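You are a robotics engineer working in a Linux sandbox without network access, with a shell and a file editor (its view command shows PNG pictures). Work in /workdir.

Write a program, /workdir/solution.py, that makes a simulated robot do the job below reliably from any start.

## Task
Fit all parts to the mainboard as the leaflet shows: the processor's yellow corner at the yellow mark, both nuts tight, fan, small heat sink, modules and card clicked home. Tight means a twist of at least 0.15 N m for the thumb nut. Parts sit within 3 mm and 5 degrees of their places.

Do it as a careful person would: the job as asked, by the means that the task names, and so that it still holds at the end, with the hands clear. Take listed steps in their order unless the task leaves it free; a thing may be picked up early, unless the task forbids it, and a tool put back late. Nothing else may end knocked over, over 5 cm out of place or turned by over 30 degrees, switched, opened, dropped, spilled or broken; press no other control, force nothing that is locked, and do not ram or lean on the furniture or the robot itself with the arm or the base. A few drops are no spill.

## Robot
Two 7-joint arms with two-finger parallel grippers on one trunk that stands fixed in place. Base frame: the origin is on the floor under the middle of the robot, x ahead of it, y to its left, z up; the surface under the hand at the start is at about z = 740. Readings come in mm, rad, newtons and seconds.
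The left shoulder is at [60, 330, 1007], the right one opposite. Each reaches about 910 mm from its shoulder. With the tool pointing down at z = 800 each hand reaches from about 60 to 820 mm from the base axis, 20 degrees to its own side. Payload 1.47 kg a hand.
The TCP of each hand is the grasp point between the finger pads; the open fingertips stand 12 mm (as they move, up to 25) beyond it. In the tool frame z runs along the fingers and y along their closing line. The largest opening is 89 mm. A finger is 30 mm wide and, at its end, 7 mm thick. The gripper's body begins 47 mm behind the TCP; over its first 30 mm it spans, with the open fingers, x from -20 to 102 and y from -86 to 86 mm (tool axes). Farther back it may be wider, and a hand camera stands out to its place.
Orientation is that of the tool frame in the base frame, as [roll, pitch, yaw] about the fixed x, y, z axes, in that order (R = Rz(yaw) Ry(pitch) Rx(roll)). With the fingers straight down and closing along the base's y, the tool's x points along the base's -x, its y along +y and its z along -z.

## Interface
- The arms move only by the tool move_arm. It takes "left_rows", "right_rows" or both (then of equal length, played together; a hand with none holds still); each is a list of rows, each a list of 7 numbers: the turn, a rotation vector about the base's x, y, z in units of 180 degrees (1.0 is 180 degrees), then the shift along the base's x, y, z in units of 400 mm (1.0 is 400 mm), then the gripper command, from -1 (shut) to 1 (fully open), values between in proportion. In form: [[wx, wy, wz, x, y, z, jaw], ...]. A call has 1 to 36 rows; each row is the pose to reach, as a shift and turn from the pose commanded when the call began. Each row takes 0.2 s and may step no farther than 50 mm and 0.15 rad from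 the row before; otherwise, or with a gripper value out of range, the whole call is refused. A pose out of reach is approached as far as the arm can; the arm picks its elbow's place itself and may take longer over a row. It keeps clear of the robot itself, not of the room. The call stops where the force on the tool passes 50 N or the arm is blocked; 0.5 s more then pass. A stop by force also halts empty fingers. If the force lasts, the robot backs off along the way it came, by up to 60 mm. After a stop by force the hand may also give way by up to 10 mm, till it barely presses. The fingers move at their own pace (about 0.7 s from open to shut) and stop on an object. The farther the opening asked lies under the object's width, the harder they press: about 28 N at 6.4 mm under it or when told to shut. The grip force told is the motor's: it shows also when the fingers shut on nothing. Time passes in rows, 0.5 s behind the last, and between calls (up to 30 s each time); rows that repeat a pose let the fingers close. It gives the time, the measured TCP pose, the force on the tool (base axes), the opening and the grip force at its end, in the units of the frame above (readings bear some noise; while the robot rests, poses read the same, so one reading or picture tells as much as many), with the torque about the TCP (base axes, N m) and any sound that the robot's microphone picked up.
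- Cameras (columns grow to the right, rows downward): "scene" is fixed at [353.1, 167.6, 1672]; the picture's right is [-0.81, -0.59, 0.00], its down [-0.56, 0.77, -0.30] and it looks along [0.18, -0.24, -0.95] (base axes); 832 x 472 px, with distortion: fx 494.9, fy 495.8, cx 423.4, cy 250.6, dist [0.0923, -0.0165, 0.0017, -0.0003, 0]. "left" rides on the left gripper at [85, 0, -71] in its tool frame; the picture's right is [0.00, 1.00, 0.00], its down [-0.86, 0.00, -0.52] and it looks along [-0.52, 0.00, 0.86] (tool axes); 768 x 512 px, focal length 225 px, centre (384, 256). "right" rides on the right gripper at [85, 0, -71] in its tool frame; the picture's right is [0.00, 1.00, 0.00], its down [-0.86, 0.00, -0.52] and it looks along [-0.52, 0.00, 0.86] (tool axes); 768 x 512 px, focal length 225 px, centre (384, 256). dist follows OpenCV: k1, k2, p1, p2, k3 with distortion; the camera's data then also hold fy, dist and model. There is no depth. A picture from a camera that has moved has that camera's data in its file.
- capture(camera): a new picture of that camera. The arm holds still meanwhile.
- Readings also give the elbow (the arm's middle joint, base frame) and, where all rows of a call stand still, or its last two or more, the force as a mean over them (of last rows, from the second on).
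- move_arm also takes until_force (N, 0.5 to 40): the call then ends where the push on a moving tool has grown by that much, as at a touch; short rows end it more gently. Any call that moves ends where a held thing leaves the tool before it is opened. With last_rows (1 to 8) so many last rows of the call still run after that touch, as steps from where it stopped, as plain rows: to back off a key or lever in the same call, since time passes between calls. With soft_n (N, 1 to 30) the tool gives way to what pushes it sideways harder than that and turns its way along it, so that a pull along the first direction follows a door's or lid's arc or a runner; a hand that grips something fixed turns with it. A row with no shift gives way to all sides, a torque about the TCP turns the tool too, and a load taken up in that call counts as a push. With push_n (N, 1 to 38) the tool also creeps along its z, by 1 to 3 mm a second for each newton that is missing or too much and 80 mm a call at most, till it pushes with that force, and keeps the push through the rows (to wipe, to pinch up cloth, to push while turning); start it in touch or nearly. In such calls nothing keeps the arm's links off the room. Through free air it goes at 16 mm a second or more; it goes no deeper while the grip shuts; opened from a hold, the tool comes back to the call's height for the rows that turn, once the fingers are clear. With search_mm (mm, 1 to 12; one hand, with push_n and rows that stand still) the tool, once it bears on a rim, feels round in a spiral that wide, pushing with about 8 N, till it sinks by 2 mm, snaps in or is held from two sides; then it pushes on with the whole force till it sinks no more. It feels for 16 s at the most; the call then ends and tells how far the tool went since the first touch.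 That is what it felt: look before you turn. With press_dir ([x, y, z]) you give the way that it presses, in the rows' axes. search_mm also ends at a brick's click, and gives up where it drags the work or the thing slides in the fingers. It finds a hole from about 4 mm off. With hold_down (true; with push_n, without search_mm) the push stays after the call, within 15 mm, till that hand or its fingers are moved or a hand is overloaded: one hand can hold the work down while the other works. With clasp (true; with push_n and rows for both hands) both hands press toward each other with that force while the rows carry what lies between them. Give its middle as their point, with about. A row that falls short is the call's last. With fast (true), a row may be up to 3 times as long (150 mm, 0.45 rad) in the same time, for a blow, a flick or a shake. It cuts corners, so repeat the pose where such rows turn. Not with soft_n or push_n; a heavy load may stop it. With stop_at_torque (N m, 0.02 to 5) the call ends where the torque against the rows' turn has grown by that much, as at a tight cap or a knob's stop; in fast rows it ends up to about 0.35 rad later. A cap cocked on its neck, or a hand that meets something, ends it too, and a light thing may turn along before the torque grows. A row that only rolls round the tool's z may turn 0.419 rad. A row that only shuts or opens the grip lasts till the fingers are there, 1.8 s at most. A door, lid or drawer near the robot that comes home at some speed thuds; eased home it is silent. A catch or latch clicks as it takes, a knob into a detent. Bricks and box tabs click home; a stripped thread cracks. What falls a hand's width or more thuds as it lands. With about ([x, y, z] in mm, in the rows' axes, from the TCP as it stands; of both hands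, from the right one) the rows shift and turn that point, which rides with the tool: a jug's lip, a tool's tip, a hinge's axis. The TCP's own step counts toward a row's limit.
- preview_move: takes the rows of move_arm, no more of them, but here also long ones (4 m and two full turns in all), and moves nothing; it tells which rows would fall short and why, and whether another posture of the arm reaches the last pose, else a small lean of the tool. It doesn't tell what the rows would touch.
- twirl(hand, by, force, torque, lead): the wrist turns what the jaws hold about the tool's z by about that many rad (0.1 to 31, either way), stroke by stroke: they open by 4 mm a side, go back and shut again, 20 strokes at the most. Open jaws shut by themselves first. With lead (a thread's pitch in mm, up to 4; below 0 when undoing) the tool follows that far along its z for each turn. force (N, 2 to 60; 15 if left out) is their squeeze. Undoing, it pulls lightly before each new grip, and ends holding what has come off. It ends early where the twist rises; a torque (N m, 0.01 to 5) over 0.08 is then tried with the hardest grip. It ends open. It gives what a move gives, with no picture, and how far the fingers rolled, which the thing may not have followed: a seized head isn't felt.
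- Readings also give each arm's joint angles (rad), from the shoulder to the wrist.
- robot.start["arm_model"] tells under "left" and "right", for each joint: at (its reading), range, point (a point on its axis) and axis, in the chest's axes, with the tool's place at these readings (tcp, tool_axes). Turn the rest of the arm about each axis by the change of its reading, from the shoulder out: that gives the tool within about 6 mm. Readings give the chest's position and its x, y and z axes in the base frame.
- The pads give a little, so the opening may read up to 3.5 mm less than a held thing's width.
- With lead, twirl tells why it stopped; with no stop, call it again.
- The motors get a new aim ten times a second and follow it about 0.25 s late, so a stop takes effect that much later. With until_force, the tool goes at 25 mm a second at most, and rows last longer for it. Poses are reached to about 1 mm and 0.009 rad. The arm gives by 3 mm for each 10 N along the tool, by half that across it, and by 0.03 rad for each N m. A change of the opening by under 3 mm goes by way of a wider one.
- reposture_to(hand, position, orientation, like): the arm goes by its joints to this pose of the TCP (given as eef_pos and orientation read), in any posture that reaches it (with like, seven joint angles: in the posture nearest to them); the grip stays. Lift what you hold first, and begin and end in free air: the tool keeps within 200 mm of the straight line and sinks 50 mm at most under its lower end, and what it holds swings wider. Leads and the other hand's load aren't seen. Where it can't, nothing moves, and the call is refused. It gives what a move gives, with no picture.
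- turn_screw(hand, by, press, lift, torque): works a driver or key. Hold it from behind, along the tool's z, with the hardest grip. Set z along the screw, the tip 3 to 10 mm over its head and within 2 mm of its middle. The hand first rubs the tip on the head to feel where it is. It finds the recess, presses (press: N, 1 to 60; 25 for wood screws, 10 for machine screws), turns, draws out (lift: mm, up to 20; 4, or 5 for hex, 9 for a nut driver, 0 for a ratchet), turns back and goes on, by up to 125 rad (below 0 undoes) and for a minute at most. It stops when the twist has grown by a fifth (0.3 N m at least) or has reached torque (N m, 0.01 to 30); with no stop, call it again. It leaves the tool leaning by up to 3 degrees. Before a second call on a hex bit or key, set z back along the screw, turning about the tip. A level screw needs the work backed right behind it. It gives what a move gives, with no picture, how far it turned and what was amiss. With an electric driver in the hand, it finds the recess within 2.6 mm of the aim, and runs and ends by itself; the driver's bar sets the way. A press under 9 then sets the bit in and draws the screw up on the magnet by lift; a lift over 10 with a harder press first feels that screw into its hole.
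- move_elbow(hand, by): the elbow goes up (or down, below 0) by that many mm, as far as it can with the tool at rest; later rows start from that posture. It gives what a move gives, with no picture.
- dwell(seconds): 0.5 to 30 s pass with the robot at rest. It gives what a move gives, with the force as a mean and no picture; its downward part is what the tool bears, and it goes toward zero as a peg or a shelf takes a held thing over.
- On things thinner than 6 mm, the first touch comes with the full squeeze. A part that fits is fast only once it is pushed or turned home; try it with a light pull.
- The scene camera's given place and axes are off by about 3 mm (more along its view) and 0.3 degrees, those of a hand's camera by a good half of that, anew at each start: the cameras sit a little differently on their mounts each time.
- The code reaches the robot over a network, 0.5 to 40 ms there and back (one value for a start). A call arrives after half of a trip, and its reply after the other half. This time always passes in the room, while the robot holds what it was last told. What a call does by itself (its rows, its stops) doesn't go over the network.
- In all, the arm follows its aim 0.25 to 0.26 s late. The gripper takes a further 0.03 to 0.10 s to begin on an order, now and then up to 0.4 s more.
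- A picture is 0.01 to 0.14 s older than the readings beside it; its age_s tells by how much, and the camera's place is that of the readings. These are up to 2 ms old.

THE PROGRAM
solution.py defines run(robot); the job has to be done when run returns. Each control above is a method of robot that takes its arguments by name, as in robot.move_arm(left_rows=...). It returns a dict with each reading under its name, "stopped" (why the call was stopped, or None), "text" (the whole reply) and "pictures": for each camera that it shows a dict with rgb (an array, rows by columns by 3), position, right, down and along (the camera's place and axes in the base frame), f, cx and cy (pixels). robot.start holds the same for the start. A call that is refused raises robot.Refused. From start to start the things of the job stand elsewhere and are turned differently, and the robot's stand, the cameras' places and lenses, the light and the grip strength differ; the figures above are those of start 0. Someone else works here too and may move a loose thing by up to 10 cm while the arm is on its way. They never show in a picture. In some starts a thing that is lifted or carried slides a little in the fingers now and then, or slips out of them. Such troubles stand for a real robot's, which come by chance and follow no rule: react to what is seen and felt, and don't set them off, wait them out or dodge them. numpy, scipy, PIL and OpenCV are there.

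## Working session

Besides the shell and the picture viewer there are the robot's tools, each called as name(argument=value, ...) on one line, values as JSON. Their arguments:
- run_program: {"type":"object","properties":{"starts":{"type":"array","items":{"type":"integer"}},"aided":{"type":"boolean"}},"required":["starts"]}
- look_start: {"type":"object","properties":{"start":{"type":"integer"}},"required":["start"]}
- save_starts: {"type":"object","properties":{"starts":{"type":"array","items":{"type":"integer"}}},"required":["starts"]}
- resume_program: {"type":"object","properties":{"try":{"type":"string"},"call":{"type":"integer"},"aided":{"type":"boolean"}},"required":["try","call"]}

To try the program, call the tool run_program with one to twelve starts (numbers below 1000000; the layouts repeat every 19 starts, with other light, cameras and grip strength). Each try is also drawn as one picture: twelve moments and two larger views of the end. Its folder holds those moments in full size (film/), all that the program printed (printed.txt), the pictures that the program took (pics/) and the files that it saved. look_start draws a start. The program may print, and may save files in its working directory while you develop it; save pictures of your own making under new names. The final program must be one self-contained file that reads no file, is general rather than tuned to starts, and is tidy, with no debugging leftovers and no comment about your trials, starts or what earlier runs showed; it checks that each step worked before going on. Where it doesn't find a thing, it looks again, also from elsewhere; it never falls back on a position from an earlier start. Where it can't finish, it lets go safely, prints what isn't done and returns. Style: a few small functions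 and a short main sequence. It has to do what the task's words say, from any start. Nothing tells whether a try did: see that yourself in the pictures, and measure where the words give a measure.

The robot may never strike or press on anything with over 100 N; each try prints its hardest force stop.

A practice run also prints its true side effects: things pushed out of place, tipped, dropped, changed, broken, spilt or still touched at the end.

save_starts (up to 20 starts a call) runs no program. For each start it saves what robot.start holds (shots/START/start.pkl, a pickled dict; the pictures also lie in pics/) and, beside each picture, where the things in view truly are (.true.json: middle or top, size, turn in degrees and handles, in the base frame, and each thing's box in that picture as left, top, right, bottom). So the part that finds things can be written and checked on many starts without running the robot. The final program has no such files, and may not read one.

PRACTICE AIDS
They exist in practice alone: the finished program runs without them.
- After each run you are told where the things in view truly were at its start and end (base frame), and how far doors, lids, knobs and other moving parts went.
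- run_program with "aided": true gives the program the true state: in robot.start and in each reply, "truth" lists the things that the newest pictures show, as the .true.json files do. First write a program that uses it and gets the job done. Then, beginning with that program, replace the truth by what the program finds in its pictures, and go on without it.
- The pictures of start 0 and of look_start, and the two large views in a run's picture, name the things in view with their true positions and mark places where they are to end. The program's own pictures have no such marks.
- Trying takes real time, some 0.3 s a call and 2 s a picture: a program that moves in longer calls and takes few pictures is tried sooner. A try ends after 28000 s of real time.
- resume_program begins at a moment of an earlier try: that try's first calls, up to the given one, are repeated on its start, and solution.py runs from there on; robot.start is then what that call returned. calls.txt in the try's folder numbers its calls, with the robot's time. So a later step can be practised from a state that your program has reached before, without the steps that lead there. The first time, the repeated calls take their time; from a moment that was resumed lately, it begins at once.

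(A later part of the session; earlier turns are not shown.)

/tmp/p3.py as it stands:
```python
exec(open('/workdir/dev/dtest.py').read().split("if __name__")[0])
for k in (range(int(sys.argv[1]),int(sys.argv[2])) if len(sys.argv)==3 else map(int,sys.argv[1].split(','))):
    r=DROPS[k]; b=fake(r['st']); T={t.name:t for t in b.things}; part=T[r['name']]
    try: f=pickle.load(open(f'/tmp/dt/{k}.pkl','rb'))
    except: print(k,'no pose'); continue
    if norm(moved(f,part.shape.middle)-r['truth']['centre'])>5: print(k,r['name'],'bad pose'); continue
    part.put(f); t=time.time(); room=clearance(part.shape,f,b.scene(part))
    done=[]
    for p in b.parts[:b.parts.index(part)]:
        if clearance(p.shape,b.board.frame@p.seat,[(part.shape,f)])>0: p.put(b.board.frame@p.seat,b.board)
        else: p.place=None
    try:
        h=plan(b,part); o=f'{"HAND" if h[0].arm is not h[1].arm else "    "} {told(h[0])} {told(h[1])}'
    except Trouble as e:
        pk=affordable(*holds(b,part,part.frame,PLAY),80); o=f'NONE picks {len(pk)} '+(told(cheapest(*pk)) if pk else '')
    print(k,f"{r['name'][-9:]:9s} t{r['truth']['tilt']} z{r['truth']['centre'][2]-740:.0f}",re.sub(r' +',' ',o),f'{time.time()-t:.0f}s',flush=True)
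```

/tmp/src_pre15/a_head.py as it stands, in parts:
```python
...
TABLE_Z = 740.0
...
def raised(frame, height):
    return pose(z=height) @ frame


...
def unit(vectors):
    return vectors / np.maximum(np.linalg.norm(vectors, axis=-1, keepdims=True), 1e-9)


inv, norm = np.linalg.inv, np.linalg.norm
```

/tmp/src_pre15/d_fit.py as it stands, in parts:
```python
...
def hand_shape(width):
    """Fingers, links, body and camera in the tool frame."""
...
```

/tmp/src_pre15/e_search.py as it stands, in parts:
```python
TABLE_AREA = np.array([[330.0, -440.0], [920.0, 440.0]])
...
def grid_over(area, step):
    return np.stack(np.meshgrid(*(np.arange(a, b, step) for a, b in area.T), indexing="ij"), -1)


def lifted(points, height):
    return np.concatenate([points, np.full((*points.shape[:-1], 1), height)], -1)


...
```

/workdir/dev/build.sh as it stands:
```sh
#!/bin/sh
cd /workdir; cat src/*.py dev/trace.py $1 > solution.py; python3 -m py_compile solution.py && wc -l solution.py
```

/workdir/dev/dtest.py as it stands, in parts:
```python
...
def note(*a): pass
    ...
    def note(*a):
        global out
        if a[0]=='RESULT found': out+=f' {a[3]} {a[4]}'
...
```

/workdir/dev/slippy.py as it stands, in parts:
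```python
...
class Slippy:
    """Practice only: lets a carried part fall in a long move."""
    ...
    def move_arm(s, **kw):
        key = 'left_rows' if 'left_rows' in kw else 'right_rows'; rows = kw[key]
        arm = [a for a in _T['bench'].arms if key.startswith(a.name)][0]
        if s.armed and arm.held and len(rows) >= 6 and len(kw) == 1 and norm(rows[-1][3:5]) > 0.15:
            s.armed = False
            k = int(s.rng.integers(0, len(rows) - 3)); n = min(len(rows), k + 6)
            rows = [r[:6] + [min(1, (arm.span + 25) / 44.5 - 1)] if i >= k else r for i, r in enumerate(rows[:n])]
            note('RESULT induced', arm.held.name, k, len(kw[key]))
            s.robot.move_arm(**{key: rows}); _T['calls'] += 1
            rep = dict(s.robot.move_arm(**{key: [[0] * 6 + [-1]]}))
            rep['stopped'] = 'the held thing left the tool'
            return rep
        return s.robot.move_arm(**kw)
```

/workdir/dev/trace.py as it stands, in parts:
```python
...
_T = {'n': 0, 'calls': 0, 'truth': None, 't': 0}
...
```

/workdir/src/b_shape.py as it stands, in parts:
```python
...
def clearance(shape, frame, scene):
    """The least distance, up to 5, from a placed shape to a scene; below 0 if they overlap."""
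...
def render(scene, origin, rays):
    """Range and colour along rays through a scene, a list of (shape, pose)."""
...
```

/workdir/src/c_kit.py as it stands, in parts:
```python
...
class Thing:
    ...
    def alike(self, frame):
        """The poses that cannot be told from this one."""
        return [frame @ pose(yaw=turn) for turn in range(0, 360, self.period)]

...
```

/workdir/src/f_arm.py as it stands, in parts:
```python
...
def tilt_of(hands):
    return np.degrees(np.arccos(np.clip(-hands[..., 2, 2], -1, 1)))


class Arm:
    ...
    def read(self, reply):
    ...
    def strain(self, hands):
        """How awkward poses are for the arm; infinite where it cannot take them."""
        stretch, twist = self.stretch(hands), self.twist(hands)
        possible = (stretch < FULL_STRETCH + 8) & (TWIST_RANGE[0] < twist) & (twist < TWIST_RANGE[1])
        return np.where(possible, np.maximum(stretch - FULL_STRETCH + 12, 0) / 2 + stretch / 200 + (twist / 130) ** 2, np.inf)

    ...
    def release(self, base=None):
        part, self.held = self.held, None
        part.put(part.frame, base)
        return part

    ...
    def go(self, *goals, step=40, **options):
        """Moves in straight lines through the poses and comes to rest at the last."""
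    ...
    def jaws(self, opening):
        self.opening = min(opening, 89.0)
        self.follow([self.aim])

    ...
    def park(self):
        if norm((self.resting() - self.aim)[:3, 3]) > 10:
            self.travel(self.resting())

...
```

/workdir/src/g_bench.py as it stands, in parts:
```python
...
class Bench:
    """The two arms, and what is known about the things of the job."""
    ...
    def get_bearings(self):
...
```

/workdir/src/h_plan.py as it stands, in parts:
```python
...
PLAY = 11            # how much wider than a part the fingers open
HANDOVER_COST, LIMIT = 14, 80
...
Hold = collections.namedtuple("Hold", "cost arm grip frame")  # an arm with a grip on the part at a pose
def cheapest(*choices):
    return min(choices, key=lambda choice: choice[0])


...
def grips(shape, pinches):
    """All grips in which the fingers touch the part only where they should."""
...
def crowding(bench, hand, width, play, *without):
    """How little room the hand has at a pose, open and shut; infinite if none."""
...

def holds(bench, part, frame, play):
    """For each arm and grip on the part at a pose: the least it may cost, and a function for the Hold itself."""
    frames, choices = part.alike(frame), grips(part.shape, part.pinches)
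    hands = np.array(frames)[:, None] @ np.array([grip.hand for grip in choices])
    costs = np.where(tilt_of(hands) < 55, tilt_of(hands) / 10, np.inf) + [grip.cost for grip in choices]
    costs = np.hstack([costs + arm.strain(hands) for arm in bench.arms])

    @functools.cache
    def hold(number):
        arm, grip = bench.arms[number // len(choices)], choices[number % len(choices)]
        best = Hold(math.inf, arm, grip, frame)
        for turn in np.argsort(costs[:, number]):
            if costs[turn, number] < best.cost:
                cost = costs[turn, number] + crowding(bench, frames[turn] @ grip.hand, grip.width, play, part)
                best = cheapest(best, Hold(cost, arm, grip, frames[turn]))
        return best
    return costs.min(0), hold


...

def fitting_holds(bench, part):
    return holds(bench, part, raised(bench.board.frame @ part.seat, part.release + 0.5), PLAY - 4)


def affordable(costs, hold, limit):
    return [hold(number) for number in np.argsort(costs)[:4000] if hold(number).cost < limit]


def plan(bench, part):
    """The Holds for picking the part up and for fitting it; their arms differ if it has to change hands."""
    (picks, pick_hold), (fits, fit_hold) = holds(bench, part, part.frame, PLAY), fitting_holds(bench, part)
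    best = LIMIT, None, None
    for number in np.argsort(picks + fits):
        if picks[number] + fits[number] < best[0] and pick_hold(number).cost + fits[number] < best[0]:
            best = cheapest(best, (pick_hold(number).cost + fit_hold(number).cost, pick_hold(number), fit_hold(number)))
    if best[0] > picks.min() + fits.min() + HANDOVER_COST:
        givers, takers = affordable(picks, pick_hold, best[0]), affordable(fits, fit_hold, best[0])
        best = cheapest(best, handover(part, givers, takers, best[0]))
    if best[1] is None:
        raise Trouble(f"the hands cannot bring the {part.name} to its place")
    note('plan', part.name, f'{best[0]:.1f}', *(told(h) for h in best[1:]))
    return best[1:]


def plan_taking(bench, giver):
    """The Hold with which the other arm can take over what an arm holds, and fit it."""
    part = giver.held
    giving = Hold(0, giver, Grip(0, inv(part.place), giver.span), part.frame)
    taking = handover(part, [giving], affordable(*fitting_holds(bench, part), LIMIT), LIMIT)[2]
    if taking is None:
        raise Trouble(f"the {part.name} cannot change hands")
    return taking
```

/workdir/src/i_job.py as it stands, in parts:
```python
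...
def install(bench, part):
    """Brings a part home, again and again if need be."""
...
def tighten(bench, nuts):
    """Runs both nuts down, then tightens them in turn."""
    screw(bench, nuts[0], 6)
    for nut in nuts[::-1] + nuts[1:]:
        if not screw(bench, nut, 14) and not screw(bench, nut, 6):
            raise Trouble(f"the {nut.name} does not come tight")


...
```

```bash
cd /workdir; export OMP_NUM_THREADS=1; python3 - <<'E'
p='src/h_plan.py'; s=open(p).read()
old=s[s.index("def holds("):s.index("def fitting_holds(")]
new='''def buried(scene, hands, widths):
    """A quick test of many poses of the hand: whether a corner of it is under the table or in something on it."""
    grid, eye = grid_over(TABLE_AREA, 2), np.array([600, 0, 1e5])
    rays = unit(lifted(grid, TABLE_Z).reshape(-1, 3) - eye)
    heights = np.maximum(eye[2] + render(scene, eye, rays)[0] * rays[:, 2], TABLE_Z)
    heights = cv2.erode(heights.reshape(grid.shape[:2]), np.ones((3, 3)))
    under = np.zeros(len(hands), bool)
    for corners in np.array([hand_shape(round(width)).corners for width in np.unique(widths)]).swapaxes(0, 1):
        points = (hands[:, :3, :3] @ corners[np.unique(widths, return_inverse=True)[1], :, None])[..., 0] + hands[:, :3, 3]
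        cells = np.clip(np.round((points[:, :2] - TABLE_AREA[0]) / 2).astype(int), 0, np.array(heights.shape) - 1)
        under |= points[:, 2] < heights[tuple(cells.T)] - 0.5
    return under


def holds(bench, part, frame, play):
    """For each arm and grip on the part at a pose: the least it may cost, and a function for the Hold itself."""
    frames, choices = part.alike(frame), grips(part.shape, part.pinches)
    hands = np.array(frames)[:, None] @ np.array([grip.hand for grip in choices])
    usable = tilt_of(hands) < 55
    widths = np.broadcast_to([grip.width + play for grip in choices], usable.shape)
    usable[usable.copy()] = ~buried(bench.scene(part), hands[usable], widths[usable])
    costs = np.where(usable, tilt_of(hands) / 10, np.inf) + [grip.cost for grip in choices]
    costs = np.hstack([costs + arm.strain(hands) for arm in bench.arms])

    @functools.cache
    def hold(number):
        arm, grip = bench.arms[number // len(choices)], choices[number % len(choices)]
        best = Hold(math.inf, arm, grip, frame)
        for turn in np.argsort(costs[:, number]):
            if costs[turn, number] < best.cost:
                cost = costs[turn, number] + crowding(bench, frames[turn] @ grip.hand, grip.width, play, part)
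                best = cheapest(best, Hold(cost, arm, grip, frames[turn]))
        return best
    return costs.min(0), hold


def affordable(costs, hold):
    """A spread of the possible Holds, with more of the cheap ones."""
    numbers = np.argsort(costs)[:(costs < LIMIT).sum()]
    numbers = numbers[np.unique((np.linspace(0, 1, 1500, endpoint=False) ** 2 * len(numbers)).astype(int))[:len(numbers)]]
    return sorted((hold(number) for number in numbers if hold(number).cost < LIMIT), key=lambda found: found.cost)


def handover(part, givers, takers, limit):
    """A cheap pair of Holds, one for each arm, that can be on the part together."""
    def best_of(pairs, best):
        for giver, taker in sorted(pairs, key=lambda pair: pair[0].cost + pair[1].cost):
            cost, scene = giver.cost + taker.cost + HANDOVER_COST, [(hand_shape(round(giver.grip.width + 4)), giver.grip.hand)]
            if cost < best[0] and giver.arm is not taker.arm and giver.grip.hand[:3, 2] @ taker.grip.hand[:3, 2] < 0.4:
                room = clearance(hand_shape(round(taker.grip.width + PLAY - 2)), taker.grip.hand, scene)
                best = cheapest(best, (cost + max(0, 3 - room) if room > 0.5 else math.inf, giver, taker))
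        return best

    takers = [Hold(cost, arm, grip._replace(hand=turn @ grip.hand), frame @ inv(turn))
              for cost, arm, grip, frame in takers for turn in part.alike(np.eye(4))]
    shares = np.random.default_rng(0).random((100000 if givers and takers else 0, 2)) ** 2
    best = best_of([(givers[i], takers[j]) for i, j in np.unique((shares * (len(givers), len(takers))).astype(int), axis=0)],
                   (limit, None, None))
    if best[1] is not None:
        best = best_of([(best[1], taker) for taker in takers], best)
        best = best_of([(giver, best[2]) for giver in givers], best)
    return best


'''
s=s.replace(old,new)
old=s[s.index("def affordable(costs, hold, limit)"):s.index("def plan(bench")]
s=s.replace(old,"")
s=s.replace('''        givers, takers = affordable(picks, pick_hold, best[0]), affordable(fits, fit_hold, best[0])
        best = cheapest(best, handover(part, givers, takers, best[0]))
''','''        best = cheapest(best, handover(part, affordable(picks, pick_hold), affordable(fits, fit_hold), best[0]))
''').replace("affordable(*fitting_holds(bench, part), LIMIT)","affordable(*fitting_holds(bench, part))")
open(p,'w').write(s)
E
sed -i 's/PLAY),80)/PLAY))/' /tmp/p3.py
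(timeout 570 python3 /tmp/p3.py 0 40 > /tmp/o1.txt 2>&1 & timeout 570 python3 /tmp/p3.py 40 80 > /tmp/o2.txt 2>&1; wait; cat /tmp/o1.txt /tmp/o2.txt | sort -k2,2 -s | sed -E 's/ tip \[[^]]*\]//g; s/ st [0-9]+ tw -?[0-9]+//g')
```

```text
39 clock cell bad pose
47 clock cell bad pose
62 clock cell bad pose
72 clock cell bad pose
3 fan       t19 z15  [l 6.5 w50 tilt 20] [l 4.5 w50 tilt 0] 5s
15 fan       t0 z7  [l 4.6 w50 tilt 1] [l 6.6 w50 tilt 0] 2s
25 fan       t0 z7  [l 3.9 w50 tilt 0] [l 4.6 w50 tilt 0] 2s
31 fan       t0 z34  [l 4.2 w50 tilt 1] [l 4.2 w50 tilt 0] 2s
40 fan       t0 z25  [l 4.1 w50 tilt 0] [l 4.6 w50 tilt 0] 5s
64 fan       t1 z34  [l 4.6 w50 tilt 1] [l 4.5 w50 tilt 0] 1s
77 fan       t17 z33  [l 7.2 w50 tilt 12] [l 6.7 w50 tilt 10] 1s
2 heat sink t0 z9  [l 5.6 w26 tilt 1] [l 5.1 w26 tilt 0] 5s
5 heat sink t0 z15  [r 3.5 w52 tilt 1] [r 3.5 w52 tilt 0] 7s
14 heat sink t0 z15  [r 3.6 w52 tilt 0] [r 3.7 w52 tilt 0] 1s
18 heat sink t0 z9  [r 7.4 w26 tilt 21] [r 7.0 w26 tilt 20] 2s
22 heat sink t0 z15  [r 4.4 w52 tilt 0] [r 3.5 w52 tilt 0] 2s
29 heat sink t90 z13 HAND [l 4.4 w26 tilt 1] [r 7.7 w26 tilt 0] 26s
38 heat sink t0 z9  [l 7.1 w26 tilt 19] [l 6.7 w26 tilt 20] 2s
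44 heat sink t0 z15  [r 3.8 w52 tilt 0] [r 3.7 w52 tilt 0] 8s
52 heat sink t180 z9 HAND [l 8.4 w26 tilt 31] [r 6.7 w26 tilt 10] 18s
59 heat sink t0 z15  [r 3.9 w52 tilt 1] [r 3.9 w52 tilt 0] 2s
61 heat sink t0 z15  [l 6.4 w52 tilt 20] [l 5.9 w52 tilt 20] 2s
67 heat sink t159 z13 HAND [l 5.7 w26 tilt 1] [r 5.8 w26 tilt 0] 18s
73 heat sink t0 z15  [r 4.0 w52 tilt 1] [r 3.6 w52 tilt 0] 1s
74 heat sink t90 z13  [r 12.1 w26 tilt 39] [r 13.1 w26 tilt 50] 22s
6 ideo card t58 z17 NONE picks 0  8s
30 ideo card t63 z20 NONE picks 0  2s
46 ideo card t122 z24 HAND [l 28.6 w58 tilt 33] [r 8.2 w6 tilt 10] 18s
53 ideo card t118 z16 NONE picks 0  2s
79 ideo card t3 z37  [l 3.2 w6 tilt 3] [l 3.9 w6 tilt 0] 1s
0 lock cell t90 z22 NONE picks 0  6s
21 lock cell t45 z18  [r 5.8 w3 tilt 0] [r 6.5 w3 tilt 0] 5s
50 lock cell t74 z30 NONE picks 0  7s
4 processor t16 z10  [r 5.4 w40 tilt 6] [r 8.0 w40 tilt 10] 6s
12 processor t13 z8  [r 6.6 w40 tilt 4] [r 7.6 w40 tilt 10] 2s
27 processor t0 z21  [r 4.4 w40 tilt 0] [r 6.4 w40 tilt 0] 2s
37 processor t10 z6  [r 9.3 w40 tilt 0] [r 9.9 w40 tilt 10] 1s
43 processor t172 z6 HAND [r 4.1 w40 tilt 2] [l 6.8 w40 tilt 0] 19s
58 processor t177 z27 HAND [r 5.8 w40 tilt 2] [l 6.7 w40 tilt 0] 13s
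69 processor t0 z21  [r 4.6 w40 tilt 0] [r 6.8 w40 tilt 0] 2s
75 processor t8 z21  [r 11.8 w40 tilt 22] [r 10.5 w40 tilt 20] 2s
1 ry module t149 z23 HAND [r 8.7 w6 tilt 28] [l 3.9 w6 tilt 0] 23s
8 ry module t117 z29 HAND [l 14.6 w32 tilt 47] [r 3.3 w6 tilt 0] 12s
11 ry module t109 z9 HAND [l 21.4 w32 tilt 20] [r 3.5 w6 tilt 0] 12s
17 ry module t90 z3 HAND [l 13.0 w32 tilt 2] [r 5.5 w6 tilt 0] 15s
20 ry module t90 z3 HAND [l 31.1 w32 tilt 3] [r 3.2 w6 tilt 0] 13s
28 ry module t109 z19 HAND [l 12.7 w32 tilt 18] [r 5.5 w6 tilt 0] 16s
32 ry module t13 z24  [l 5.4 w6 tilt 13] [l 3.7 w6 tilt 0] 1s
34 ry module t82 z15 HAND [r 7.2 w32 tilt 13] [l 7.8 w6 tilt 0] 17s
42 ry module t85 z18 HAND [l 22.3 w32 tilt 7] [r 3.4 w6 tilt 0] 18s
49 ry module t56 z17 NONE picks 0  12s
54 ry module t2 z24  [l 6.2 w6 tilt 2] [l 3.6 w6 tilt 0] 1s
55 ry module t4 z24  [l 3.8 w6 tilt 5] [l 3.7 w6 tilt 0] 1s
65 ry module t1 z24  [l 4.3 w6 tilt 1] [l 3.4 w6 tilt 0] 1s
66 ry module t91 z13 HAND [l 13.4 w32 tilt 12] [r 5.0 w6 tilt 10] 14s
71 ry module t101 z6 HAND [l 20.5 w32 tilt 51] [r 3.4 w6 tilt 0] 13s
78 ry module t90 z26 HAND [l 11.1 w32 tilt 3] [r 3.3 w6 tilt 0] 9s
9 sh module t90 z3 HAND [r 16.3 w27 tilt 2] [l 3.9 w7 tilt 0] 24s
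16 sh module t0 z19  [r 3.4 w7 tilt 0] [r 3.8 w7 tilt 0] 2s
26 sh module t95 z31  [r 12.0 w7 tilt 49] [r 12.5 w7 tilt 50] 15s
35 sh module t108 z17 HAND [l 13.4 w27 tilt 8] [r 4.5 w7 tilt 0] 19s
41 sh module t90 z3 HAND [r 8.6 w27 tilt 1] [l 10.0 w7 tilt 20] 27s
57 sh module t103 z8 HAND [r 10.6 w27 tilt 3] [l 5.9 w7 tilt 10] 21s
68 sh module t90 z3 HAND [r 12.8 w38 tilt 2] [l 6.8 w27 tilt 0] 19s
70 sh module t0 z19  [r 3.6 w7 tilt 1] [r 3.7 w7 tilt 0] 2s
7 thumb nut t90 z10  [r 8.8 w22 tilt 36] [r 10.0 w22 tilt 50] 9s
10 thumb nut t90 z18  [r 9.6 w22 tilt 37] [r 9.9 w22 tilt 50] 3s
13 thumb nut t170 z18 HAND [l 9.2 w12 tilt 2] [r 3.6 w22 tilt 0] 35s
19 thumb nut t0 z24  [r 2.3 w22 tilt 0] [r 3.7 w22 tilt 0] 2s
23 thumb nut t22 z32  [r 2.8 w22 tilt 2] [r 5.1 w22 tilt 20] 3s
24 thumb nut t0 z24  [r 2.7 w22 tilt 0] [r 3.2 w22 tilt 0] 2s
33 thumb nut t77 z9  [r 7.4 w22 tilt 27] [r 10.1 w22 tilt 50] 2s
36 thumb nut t90 z18 HAND [r 12.5 w12 tilt 15] [l 3.7 w22 tilt 0] 32s
45 thumb nut t0 z16  [r 2.9 w22 tilt 3] [r 3.6 w22 tilt 0] 10s
48 thumb nut t90 z18  [r 12.6 w22 tilt 43] [r 11.2 w22 tilt 50] 24s
51 thumb nut t90 z10  [r 10.7 w22 tilt 50] [r 9.6 w22 tilt 40] 3s
56 thumb nut t90 z10 HAND [r 13.0 w32 tilt 3] [l 5.8 w22 tilt 10] 37s
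60 thumb nut t77 z9  [l 19.7 w22 tilt 49] [l 8.0 w22 tilt 30] 33s
63 thumb nut t180 z16 HAND [r 9.6 w12 tilt 0] [l 3.8 w22 tilt 0] 64s
76 thumb nut t90 z18  [r 9.4 w22 tilt 40] [r 10.5 w22 tilt 50] 2s
```

```bash
cd /workdir; export OMP_NUM_THREADS=1; python3 - <<'E'
p='dev/slippy.py'; s=open(p).read()
old=s[s.index("        if s.armed and arm.held"):s.index("            rows = [r[:6]")]
new='''        if s.armed and arm.held and len(rows) >= 3 and len(kw) == 1:
            s.armed -= 1
        else:
            return s.robot.move_arm(**kw)
        if not s.armed:
            k = int(s.rng.integers(len(rows) // 4, len(rows))); n = min(len(rows), k + 6)
'''
s=s.replace(old,new)
s+='''

def drill(robot, names, tight=False):
    import traceback
    x = robot.start['left_eef_pos']; robot = Slippy(robot, int(sum(x) * 10) + int(robot.start['pictures']['scene']['rgb'][::9, ::9].sum()))
    bench = Bench(robot); _T['bench'] = bench
    bench.get_bearings()
    last = max(i for i, p in enumerate(bench.parts) if any(n in p.name for n in names))
    for part in bench.parts[:last + 1]:
        if any(n in part.name for n in names): robot.armed = int(robot.rng.choice([1, 2, 3], p=[0.2, 0.6, 0.2]))
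        elif not tight and 'nut' in part.name: continue
        try:
            install(bench, part)
            if tight and 'second thumb' in part.name: tighten(bench, bench.parts[2:4])
        except Exception as e:
            note('RESULT stopped', repr(e)[:80], traceback.format_exc() if not isinstance(e, Trouble) else '')
            for arm in bench.arms:
                try:
                    arm.aim = arm.frame
                    arm.go(raised(arm.aim, 40)); arm.park()
                    if arm.held: arm.release().place = None; arm.jaws(89)
                except Exception as e: note('RESULT cleanup', repr(e)[:80])
    for arm in bench.arms: arm.park()
'''
open(p,'w').write(s)
E
(cat dev/slippy.py; echo "def run(robot): drill(robot, ('processor', 'large', 'nut', 'fan', 'small'))") > /tmp/x17.py; dev/build.sh /tmp/x17.py
```

```text
1600 solution.py
```

run_program(starts=[114,115,116,117,118,119], aided=true)

```text
start 114: the program ran to its end; ended at 2809 s after 930 calls; force stops 0; side effects: none; picture: runs/017_start114/film.png
truly, at the start (base frame, mm): mainboard middle [491.0, -30.0, 762.0], turned 9.0 degrees; processor middle [435.0, -230.0, 761.0], turned -73.0 degrees; large heat sink middle [653.0, -185.0, 755.0], turned -75.0 degrees; clock cell middle [484.0, -213.0, 758.0], turned -73.0 degrees; thumb nut middle [443.0, -284.0, 764.0], turned -73.0 degrees; thumb nut middle [487.0, -271.0, 764.0], turned -73.0 degrees; processor fan middle [725.0, 149.0, 747.0], turned -12.0 degrees; small heat sink middle [664.0, 62.0, 749.0], turned 154.0 degrees; flash module middle [536.0, -225.0, 767.0], turned -73.0 degrees; video card middle [485.0, 115.0, 777.0], turned -3.0 degrees; memory module middle [489.0,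 188.0, 764.0], turned -3.0 degrees; memory module middle [487.0, 153.0, 764.0], turned -3.0 degrees; parts holder middle [484.0, -240.0, 751.0], turned -73.0 degrees; blue plug middle [591.0, -334.0, 746.0], turned -90.0 degrees; card holder middle [487.0, 154.0, 749.0], turned -93.0 degrees; blue lead middle [468.0, -373.0, 742.0]
truly, at the end (base frame, mm): mainboard middle [491.0, -31.0, 762.0], turned 9.0 degrees; processor middle [468.0, -82.0, 766.0], turned -18.0 degrees; large heat sink middle [488.0, -23.0, 781.0], turned -23.0 degrees; clock cell middle [484.0, -213.0, 758.0], turned -73.0 degrees; thumb nut middle [438.0, -21.0, 794.0], turned -99.0 degrees; thumb nut middle [537.0, -5.0, 794.0], turned -51.0 degrees; processor fan middle [448.0, 69.0, 756.0], turned 18.0 degrees; small heat sink middle [501.0, -13.0, 802.0], turned 50.0 degrees; flash module middle [536.0, -224.0, 767.0], turned -73.0 degrees; video card middle [485.0, 115.0, 777.0], turned -3.0 degrees; memory module middle [489.0, 188.0, 764.0], turned -3.0 degrees; memory module middle [487.0, 153.0, 764.0], turned -3.0 degrees; blue lead middle [468.0, -373.0, 742.0]; parts holder middle [484.0, -240.0, 751.0], turned -73.0 degrees; large green button middle [568.0, 410.0, 755.0], turned -90.0 degrees; red lead middle [467.0, -487.0, 742.0]

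start 115: the program ran to its end; ended at 1454 s after 524 calls; force stops 0; side effects: none; picture: runs/017_start115/film.png
truly, at the start (base frame, mm): mainboard middle [541.0, -25.0, 762.0], turned -87.0 degrees; processor middle [442.0, -175.0, 761.0], turned -111.0 degrees; large heat sink middle [664.0, -225.0, 755.0], turned -6.0 degrees; clock cell middle [491.0, -192.0, 758.0], turned -111.0 degrees; thumb nut middle [415.0, -223.0, 764.0], turned -111.0 degrees; thumb nut middle [458.0, -239.0, 764.0], turned -111.0 degrees; processor fan middle [665.0, 202.0, 747.0], turned -135.0 degrees; small heat sink middle [748.0, 8.0, 749.0], turned 121.0 degrees; flash module middle [524.0, -233.0, 767.0], turned -111.0 degrees; video card middle [526.0, 109.0, 777.0], turned 5.0 degrees; memory module middle [519.0, 181.0, 764.0], turned 5.0 degrees; memory module middle [522.0, 147.0, 764.0], turned 5.0 degrees; parts holder middle [474.0, -213.0, 751.0], turned -111.0 degrees; card holder middle [522.0, 147.0, 749.0], turned -85.0 degrees; blue lead middle [468.0, -373.0, 742.0]; blue plug middle [591.0, -334.0, 746.0], turned -90.0 degrees
truly, at the end (base frame, mm): mainboard middle [542.0, -25.0, 762.0], turned -87.0 degrees; large heat sink middle [559.0, -23.0, 782.0], turned 93.0 degrees; clock cell middle [491.0, -192.0, 758.0], turned -111.0 degrees; thumb nut middle [557.0, 26.0, 794.0], turned -133.0 degrees; thumb nut middle [465.0, -234.0, 764.0], turned -112.0 degrees; processor fan middle [559.0, -23.0, 800.0], turned 93.0 degrees; small heat sink middle [523.0, 40.0, 766.0], turned -87.0 degrees; flash module middle [524.0, -233.0, 767.0], turned -111.0 degrees; video card middle [526.0, 109.0, 777.0], turned 5.0 degrees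; memory module middle [519.0, 181.0, 764.0], turned 5.0 degrees; memory module middle [522.0, 147.0, 764.0], turned 5.0 degrees; blue lead middle [468.0, -373.0, 742.0]; large red button middle [508.0, 410.0, 755.0], turned -90.0 degrees; parts holder middle [474.0, -213.0, 751.0], turned -111.0 degrees; large green button middle [568.0, 410.0, 755.0], turned -90.0 degrees; red lead middle [467.0, -487.0, 742.0]

start 116: the program ran to its end; ended at 996 s after 438 calls; force stops 0; side effects: none; picture: runs/017_start116/film.png
truly, at the start (base frame, mm): mainboard middle [565.0, -25.0, 762.0], turned -95.0 degrees; processor middle [424.0, -167.0, 761.0], turned -95.0 degrees; large heat sink middle [636.0, -233.0, 755.0], turned -84.0 degrees; clock cell middle [476.0, -170.0, 758.0], turned -95.0 degrees; thumb nut middle [411.0, -220.0, 764.0], turned -95.0 degrees; thumb nut middle [457.0, -224.0, 764.0], turned -95.0 degrees; processor fan middle [717.0, 125.0, 747.0], turned -82.0 degrees; small heat sink middle [637.0, 175.0, 749.0], turned 163.0 degrees; flash module middle [519.0, -199.0, 767.0], turned -95.0 degrees; video card middle [509.0, 103.0, 777.0], turned 0.0 degrees; memory module middle [510.0, 176.0, 764.0], turned 0.0 degrees; memory module middle [510.0, 141.0, 764.0], turned 0.0 degrees; parts holder middle [465.0, -195.0, 751.0], turned -95.0 degrees; card holder middle [510.0, 141.0, 749.0], turned -90.0 degrees; blue lead middle [468.0, -373.0, 742.0]; blue plug middle [591.0, -334.0, 746.0], turned -90.0 degrees
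truly, at the end (base frame, mm): mainboard middle [565.0, -25.0, 762.0], turned -95.0 degrees; large heat sink middle [582.0, -28.0, 782.0], turned 85.0 degrees; clock cell middle [475.0, -169.0, 758.0], turned -95.0 degrees; thumb nut middle [588.0, 23.0, 794.0], turned 126.0 degrees; thumb nut middle [535.0, -96.0, 771.0], turned 166.0 degrees; processor fan middle [582.0, -28.0, 800.0], turned -95.0 degrees; small heat sink middle [556.0, 42.0, 766.0], turned 175.0 degrees; flash module middle [518.0, -199.0, 767.0], turned -95.0 degrees; video card middle [509.0, 103.0, 777.0], turned 0.0 degrees; memory module middle [510.0, 176.0, 764.0], turned 0.0 degrees; memory module middle [510.0, 141.0, 764.0], turned 0.0 degrees; blue lead middle [468.0, -373.0, 742.0]; large red button middle [508.0, 410.0, 755.0], turned -90.0 degrees; parts holder middle [464.0, -194.0, 751.0], turned -95.0 degrees; large blue button middle [508.0, 470.0, 755.0], turned -90.0 degrees; large green button middle [568.0, 410.0, 755.0], turned -90.0 degrees

start 117: the program ran to its end; ended at 963 s after 415 calls; force stops 0; side effects: none; picture: runs/017_start117/film.png
truly, at the start (base frame, mm): mainboard middle [622.0, -76.0, 762.0], turned -96.0 degrees; processor middle [482.0, -233.0, 761.0], turned -113.0 degrees; large heat sink middle [754.0, -252.0, 755.0], turned 47.0 degrees; clock cell middle [530.0, -252.0, 758.0], turned -113.0 degrees; thumb nut middle [453.0, -280.0, 764.0], turned -113.0 degrees; thumb nut middle [495.0, -298.0, 764.0], turned -113.0 degrees; processor fan middle [692.0, 77.0, 747.0], turned -149.0 degrees; small heat sink middle [770.0, 16.0, 749.0], turned 117.0 degrees; flash module middle [562.0, -294.0, 767.0],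 turned -113.0 degrees; video card middle [529.0, 61.0, 777.0], turned -8.0 degrees; memory module middle [539.0, 133.0, 764.0], turned -8.0 degrees; memory module middle [534.0, 99.0, 764.0], turned -8.0 degrees; card holder middle [534.0, 99.0, 749.0], turned -98.0 degrees; parts holder middle [513.0, -273.0, 751.0], turned -113.0 degrees; large red button middle [558.0, 360.0, 755.0], turned -90.0 degrees; blue lead middle [518.0, -423.0, 742.0]
truly, at the end (base frame, mm): mainboard middle [622.0, -77.0, 762.0], turned -96.0 degrees; large heat sink middle [639.0, -78.0, 782.0], turned 84.0 degrees; clock cell middle [531.0, -251.0, 758.0], turned -113.0 degrees; thumb nut middle [645.0, -29.0, 794.0], turned 96.0 degrees; thumb nut middle [634.0, -128.0, 794.0], turned -137.0 degrees; processor fan middle [639.0, -78.0, 800.0], turned 173.0 degrees; small heat sink middle [614.0, -9.0, 766.0], turned 82.0 degrees; flash module middle [563.0, -294.0, 767.0], turned -113.0 degrees; video card middle [529.0, 61.0, 777.0], turned -8.0 degrees; memory module middle [539.0, 133.0, 764.0], turned -8.0 degrees; memory module middle [534.0, 99.0, 764.0], turned -8.0 degrees; parts holder middle [513.0, -272.0, 751.0], turned -113.0 degrees; large red button middle [558.0, 360.0, 755.0], turned -90.0 degrees; blue lead middle [518.0, -423.0, 742.0]; large blue button middle [558.0, 420.0, 755.0], turned -90.0 degrees; large green button middle [618.0, 360.0, 755.0], turned -90.0 degrees

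start 118: the program ran to its end; ended at 1132 s after 501 calls; force stops 0; side effects: none; picture: runs/017_start118/film.png
truly, at the start (base frame, mm): mainboard middle [544.0, 19.0, 762.0], turned -80.0 degrees; processor middle [448.0, -136.0, 761.0], turned -91.0 degrees; large heat sink middle [680.0, -174.0, 755.0], turned 3.0 degrees; clock cell middle [500.0, -135.0, 758.0], turned -91.0 degrees; thumb nut middle [439.0, -190.0, 764.0], turned -91.0 degrees; thumb nut middle [485.0, -191.0, 764.0], turned -91.0 degrees; processor fan middle [627.0, 181.0, 747.0], turned -25.0 degrees; small heat sink middle [721.0, 148.0, 749.0], turned -57.0 degrees; flash module middle [546.0, -163.0, 767.0], turned -91.0 degrees; video card middle [476.0, 162.0, 777.0], turned -4.0 degrees; memory module middle [481.0, 235.0, 764.0], turned -4.0 degrees; memory module middle [479.0, 200.0, 764.0], turned -4.0 degrees; parts holder middle [492.0, -161.0, 751.0], turned -91.0 degrees; card holder middle [479.0, 200.0, 749.0], turned -94.0 degrees; blue lead middle [468.0, -323.0, 742.0]; blue plug middle [591.0, -284.0, 746.0], turned -90.0 degrees
truly, at the end (base frame, mm): mainboard middle [544.0, 19.0, 762.0], turned -79.0 degrees; large heat sink middle [561.0, 22.0, 782.0], turned 101.0 degrees; clock cell middle [500.0, -136.0, 758.0], turned -92.0 degrees; thumb nut middle [552.0, 72.0, 794.0], turned -42.0 degrees; thumb nut middle [571.0, -27.0, 794.0], turned 72.0 degrees; processor fan middle [561.0, 22.0, 800.0], turned -169.0 degrees; small heat sink middle [517.0, 81.0, 766.0], turned -169.0 degrees; flash module middle [545.0, -163.0, 767.0], turned -92.0 degrees; video card middle [476.0, 162.0, 777.0], turned -4.0 degrees; memory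 module middle [481.0, 235.0, 764.0], turned -4.0 degrees; memory module middle [479.0, 200.0, 764.0], turned -4.0 degrees; blue lead middle [468.0, -323.0, 742.0]; red lead middle [467.0, -437.0, 742.0]; card holder middle [479.0, 200.0, 749.0], turned -94.0 degrees; large red button middle [508.0, 460.0, 755.0], turned -90.0 degrees; parts holder middle [491.0, -162.0, 751.0], turned -92.0 degrees

start 119: the program ran to its end; ended at 813 s after 363 calls; force stops 0; side effects: none; picture: runs/017_start119/film.png
truly, at the start (base frame, mm): mainboard middle [559.0, -33.0, 762.0], turned -99.0 degrees; processor middle [484.0, -184.0, 761.0], turned -88.0 degrees; large heat sink middle [698.0, -228.0, 755.0], turned 131.0 degrees; clock cell middle [536.0, -181.0, 758.0], turned -88.0 degrees; thumb nut middle [477.0, -238.0, 764.0], turned -88.0 degrees; thumb nut middle [523.0, -237.0, 764.0], turned -88.0 degrees; processor fan middle [618.0, 135.0, 747.0], turned 126.0 degrees; small heat sink middle [738.0, 63.0, 749.0], turned -83.0 degrees; flash module middle [583.0, -205.0, 767.0], turned -88.0 degrees; video card middle [481.0, 105.0, 777.0], turned -1.0 degrees; memory module middle [482.0, 178.0, 764.0], turned -1.0 degrees; memory module middle [482.0, 143.0, 764.0], turned -1.0 degrees; parts holder middle [529.0, -207.0, 751.0], turned -88.0 degrees; card holder middle [482.0, 143.0, 749.0], turned -91.0 degrees; blue lead middle [468.0, -373.0, 742.0]; blue plug middle [591.0, -334.0, 746.0], turned -90.0 degrees
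truly, at the end (base frame, mm): mainboard middle [559.0, -33.0, 762.0], turned -98.0 degrees; large heat sink middle [576.0, -35.0, 782.0], turned 82.0 degrees; clock cell middle [536.0, -181.0, 758.0], turned -88.0 degrees; thumb nut middle [584.0, 14.0, 794.0], turned -11.0 degrees; thumb nut middle [569.0, -85.0, 794.0], turned -94.0 degrees; processor fan middle [576.0, -35.0, 800.0], turned 172.0 degrees; small heat sink middle [554.0, 34.0, 766.0], turned -8.0 degrees; flash module middle [582.0, -205.0, 767.0], turned -88.0 degrees; video card middle [481.0, 105.0, 777.0], turned -1.0 degrees; memory module middle [482.0, 178.0, 764.0], turned -1.0 degrees; memory module middle [482.0, 143.0, 764.0], turned -1.0 degrees; blue lead middle [468.0, -373.0, 742.0]; large red button middle [508.0, 410.0, 755.0], turned -90.0 degrees; parts holder middle [528.0, -207.0, 751.0], turned -88.0 degrees; large blue button middle [508.0, 470.0, 755.0], turned -90.0 degrees; large green button middle [568.0, 410.0, 755.0], turned -90.0 degrees
```

```bash
cd /workdir; wc -l src/*.py dev/*.py; cat dev/res.sh; bash dev/res.sh 017 | cut -c1-220
```

```text
    70 src/a_head.py
   105 src/b_shape.py
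   125 src/c_kit.py
   164 src/d_fit.py
    83 src/e_search.py
   134 src/e_tumble.py
   187 src/f_arm.py
   204 src/g_bench.py
   146 src/h_plan.py
   285 src/i_job.py
    44 dev/ba.py
     8 dev/drops.py
    44 dev/dtest.py
    86 dev/geo.py
    32 dev/lib0.py
    87 dev/lib1.py
    62 dev/measure.py
    15 dev/mont.py
    59 dev/off.py
    15 dev/prof.py
    51 dev/slippy.py
    45 dev/trace.py
  2051 total
#!/bin/bash
# usage: res.sh RUN [starts]
r=$1; shift
for d in $(ls -dv /workdir/runs/${r}_start*); do s=${d##*start}; if [ $# -gt 0 ] && [[ ! " $* " =~ " $s " ]]; then continue; fi
echo -n "[$s] "; grep -h 'RESULT' $d/log.txt | sed -E 's/ *RESULT //; s/first /1/; s/second /2/; s/thumb nut/nut/; s/ heat sink//; s/memory module/mem/; s/ module//; s/processor/cpu/; s/clock //; s/video //' | python3 -c "
import sys,re
o=[]
for l in sys.stdin:
    l=l.strip(); m=re.match(r'insert (\S+) \[(.*)\] (\w+)',l)
    if m:
        e=[float(x) for x in m[2].split()]; ok=m[3]=='True' or (m[1] in('cpu','large','1nut','2nut','cell') and e[2]<1.5 and abs(e[0])+abs(e[1])<3)
        if not ok: o.append(f'{m[1]}({e[0]:.1f},{e[1]:.1f},{e[2]:.1f})')
        else: o.append(m[1][:2])
    elif l.startswith('screw'): o.append('T' if 'True' in l else 't')
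    elif l.startswith('press_down'): o.append('pd'+l.split()[-2][0]+l.split()[-1])
    else: o.append('<'+l[:60]+'>')
print(' '.join(o))"; done
[114] <induced cpu 10 16> <lost the cpu slipped out of the fingers> <found cpu [470.4 -84.2 763.8] yaw -20.0 tilt [0.3 0.3] 1.58 > <lost the fingers missed the cpu> <found cpu [469.2 -84.2 763.9] yaw -19.7 tilt [ 0.3 -0.
[115] <induced cpu 1 3> <lost the cpu slipped out of the fingers> <found cpu [559.6 -24.  760.6] yaw -86.2 tilt [0.2 0.4] 1.03 > pdF-0.2 <induced large 6 19> <lost the large slipped out of the fingers> <found large [ 629
[116] <induced cpu 9 10> <lost the cpu slipped out of the fingers> <found cpu [584.3 -27.3 760.7] yaw -96.4 tilt [ 0.5 -0.3] 0.9> pdF-0.2 <induced large 4 10> <lost the large slipped out of the fingers> <found large [ 61
[117] <induced cpu 2 10> <lost the cpu slipped out of the fingers> <found cpu [ 501.1 -248.5  764.8] yaw -54.4 tilt [  -0.2 -175> cp pdF0.1 <induced large 5 10> <lost the large slipped out of the fingers> <found large [ 
[118] <induced cpu 0 3> <lost the cpu slipped out of the fingers> <found cpu [562.1  22.1 760.1] yaw -79.0 tilt [ 0.1 -0.1] 1.1> pdF-0.1 <found large [ 678.8 -113.2  739.2] yaw -177.2 tilt [-0.4 -0.> <induced large 8 19>
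[119] <induced cpu 2 3> <lost the cpu slipped out of the fingers> <found cpu [577.5 -34.2 762.1] yaw -100.5 tilt [-1.   4.7] 0.> pdF-0.1 <induced large 3 5> <lost the large slipped out of the fingers> <found large [ 693.
```

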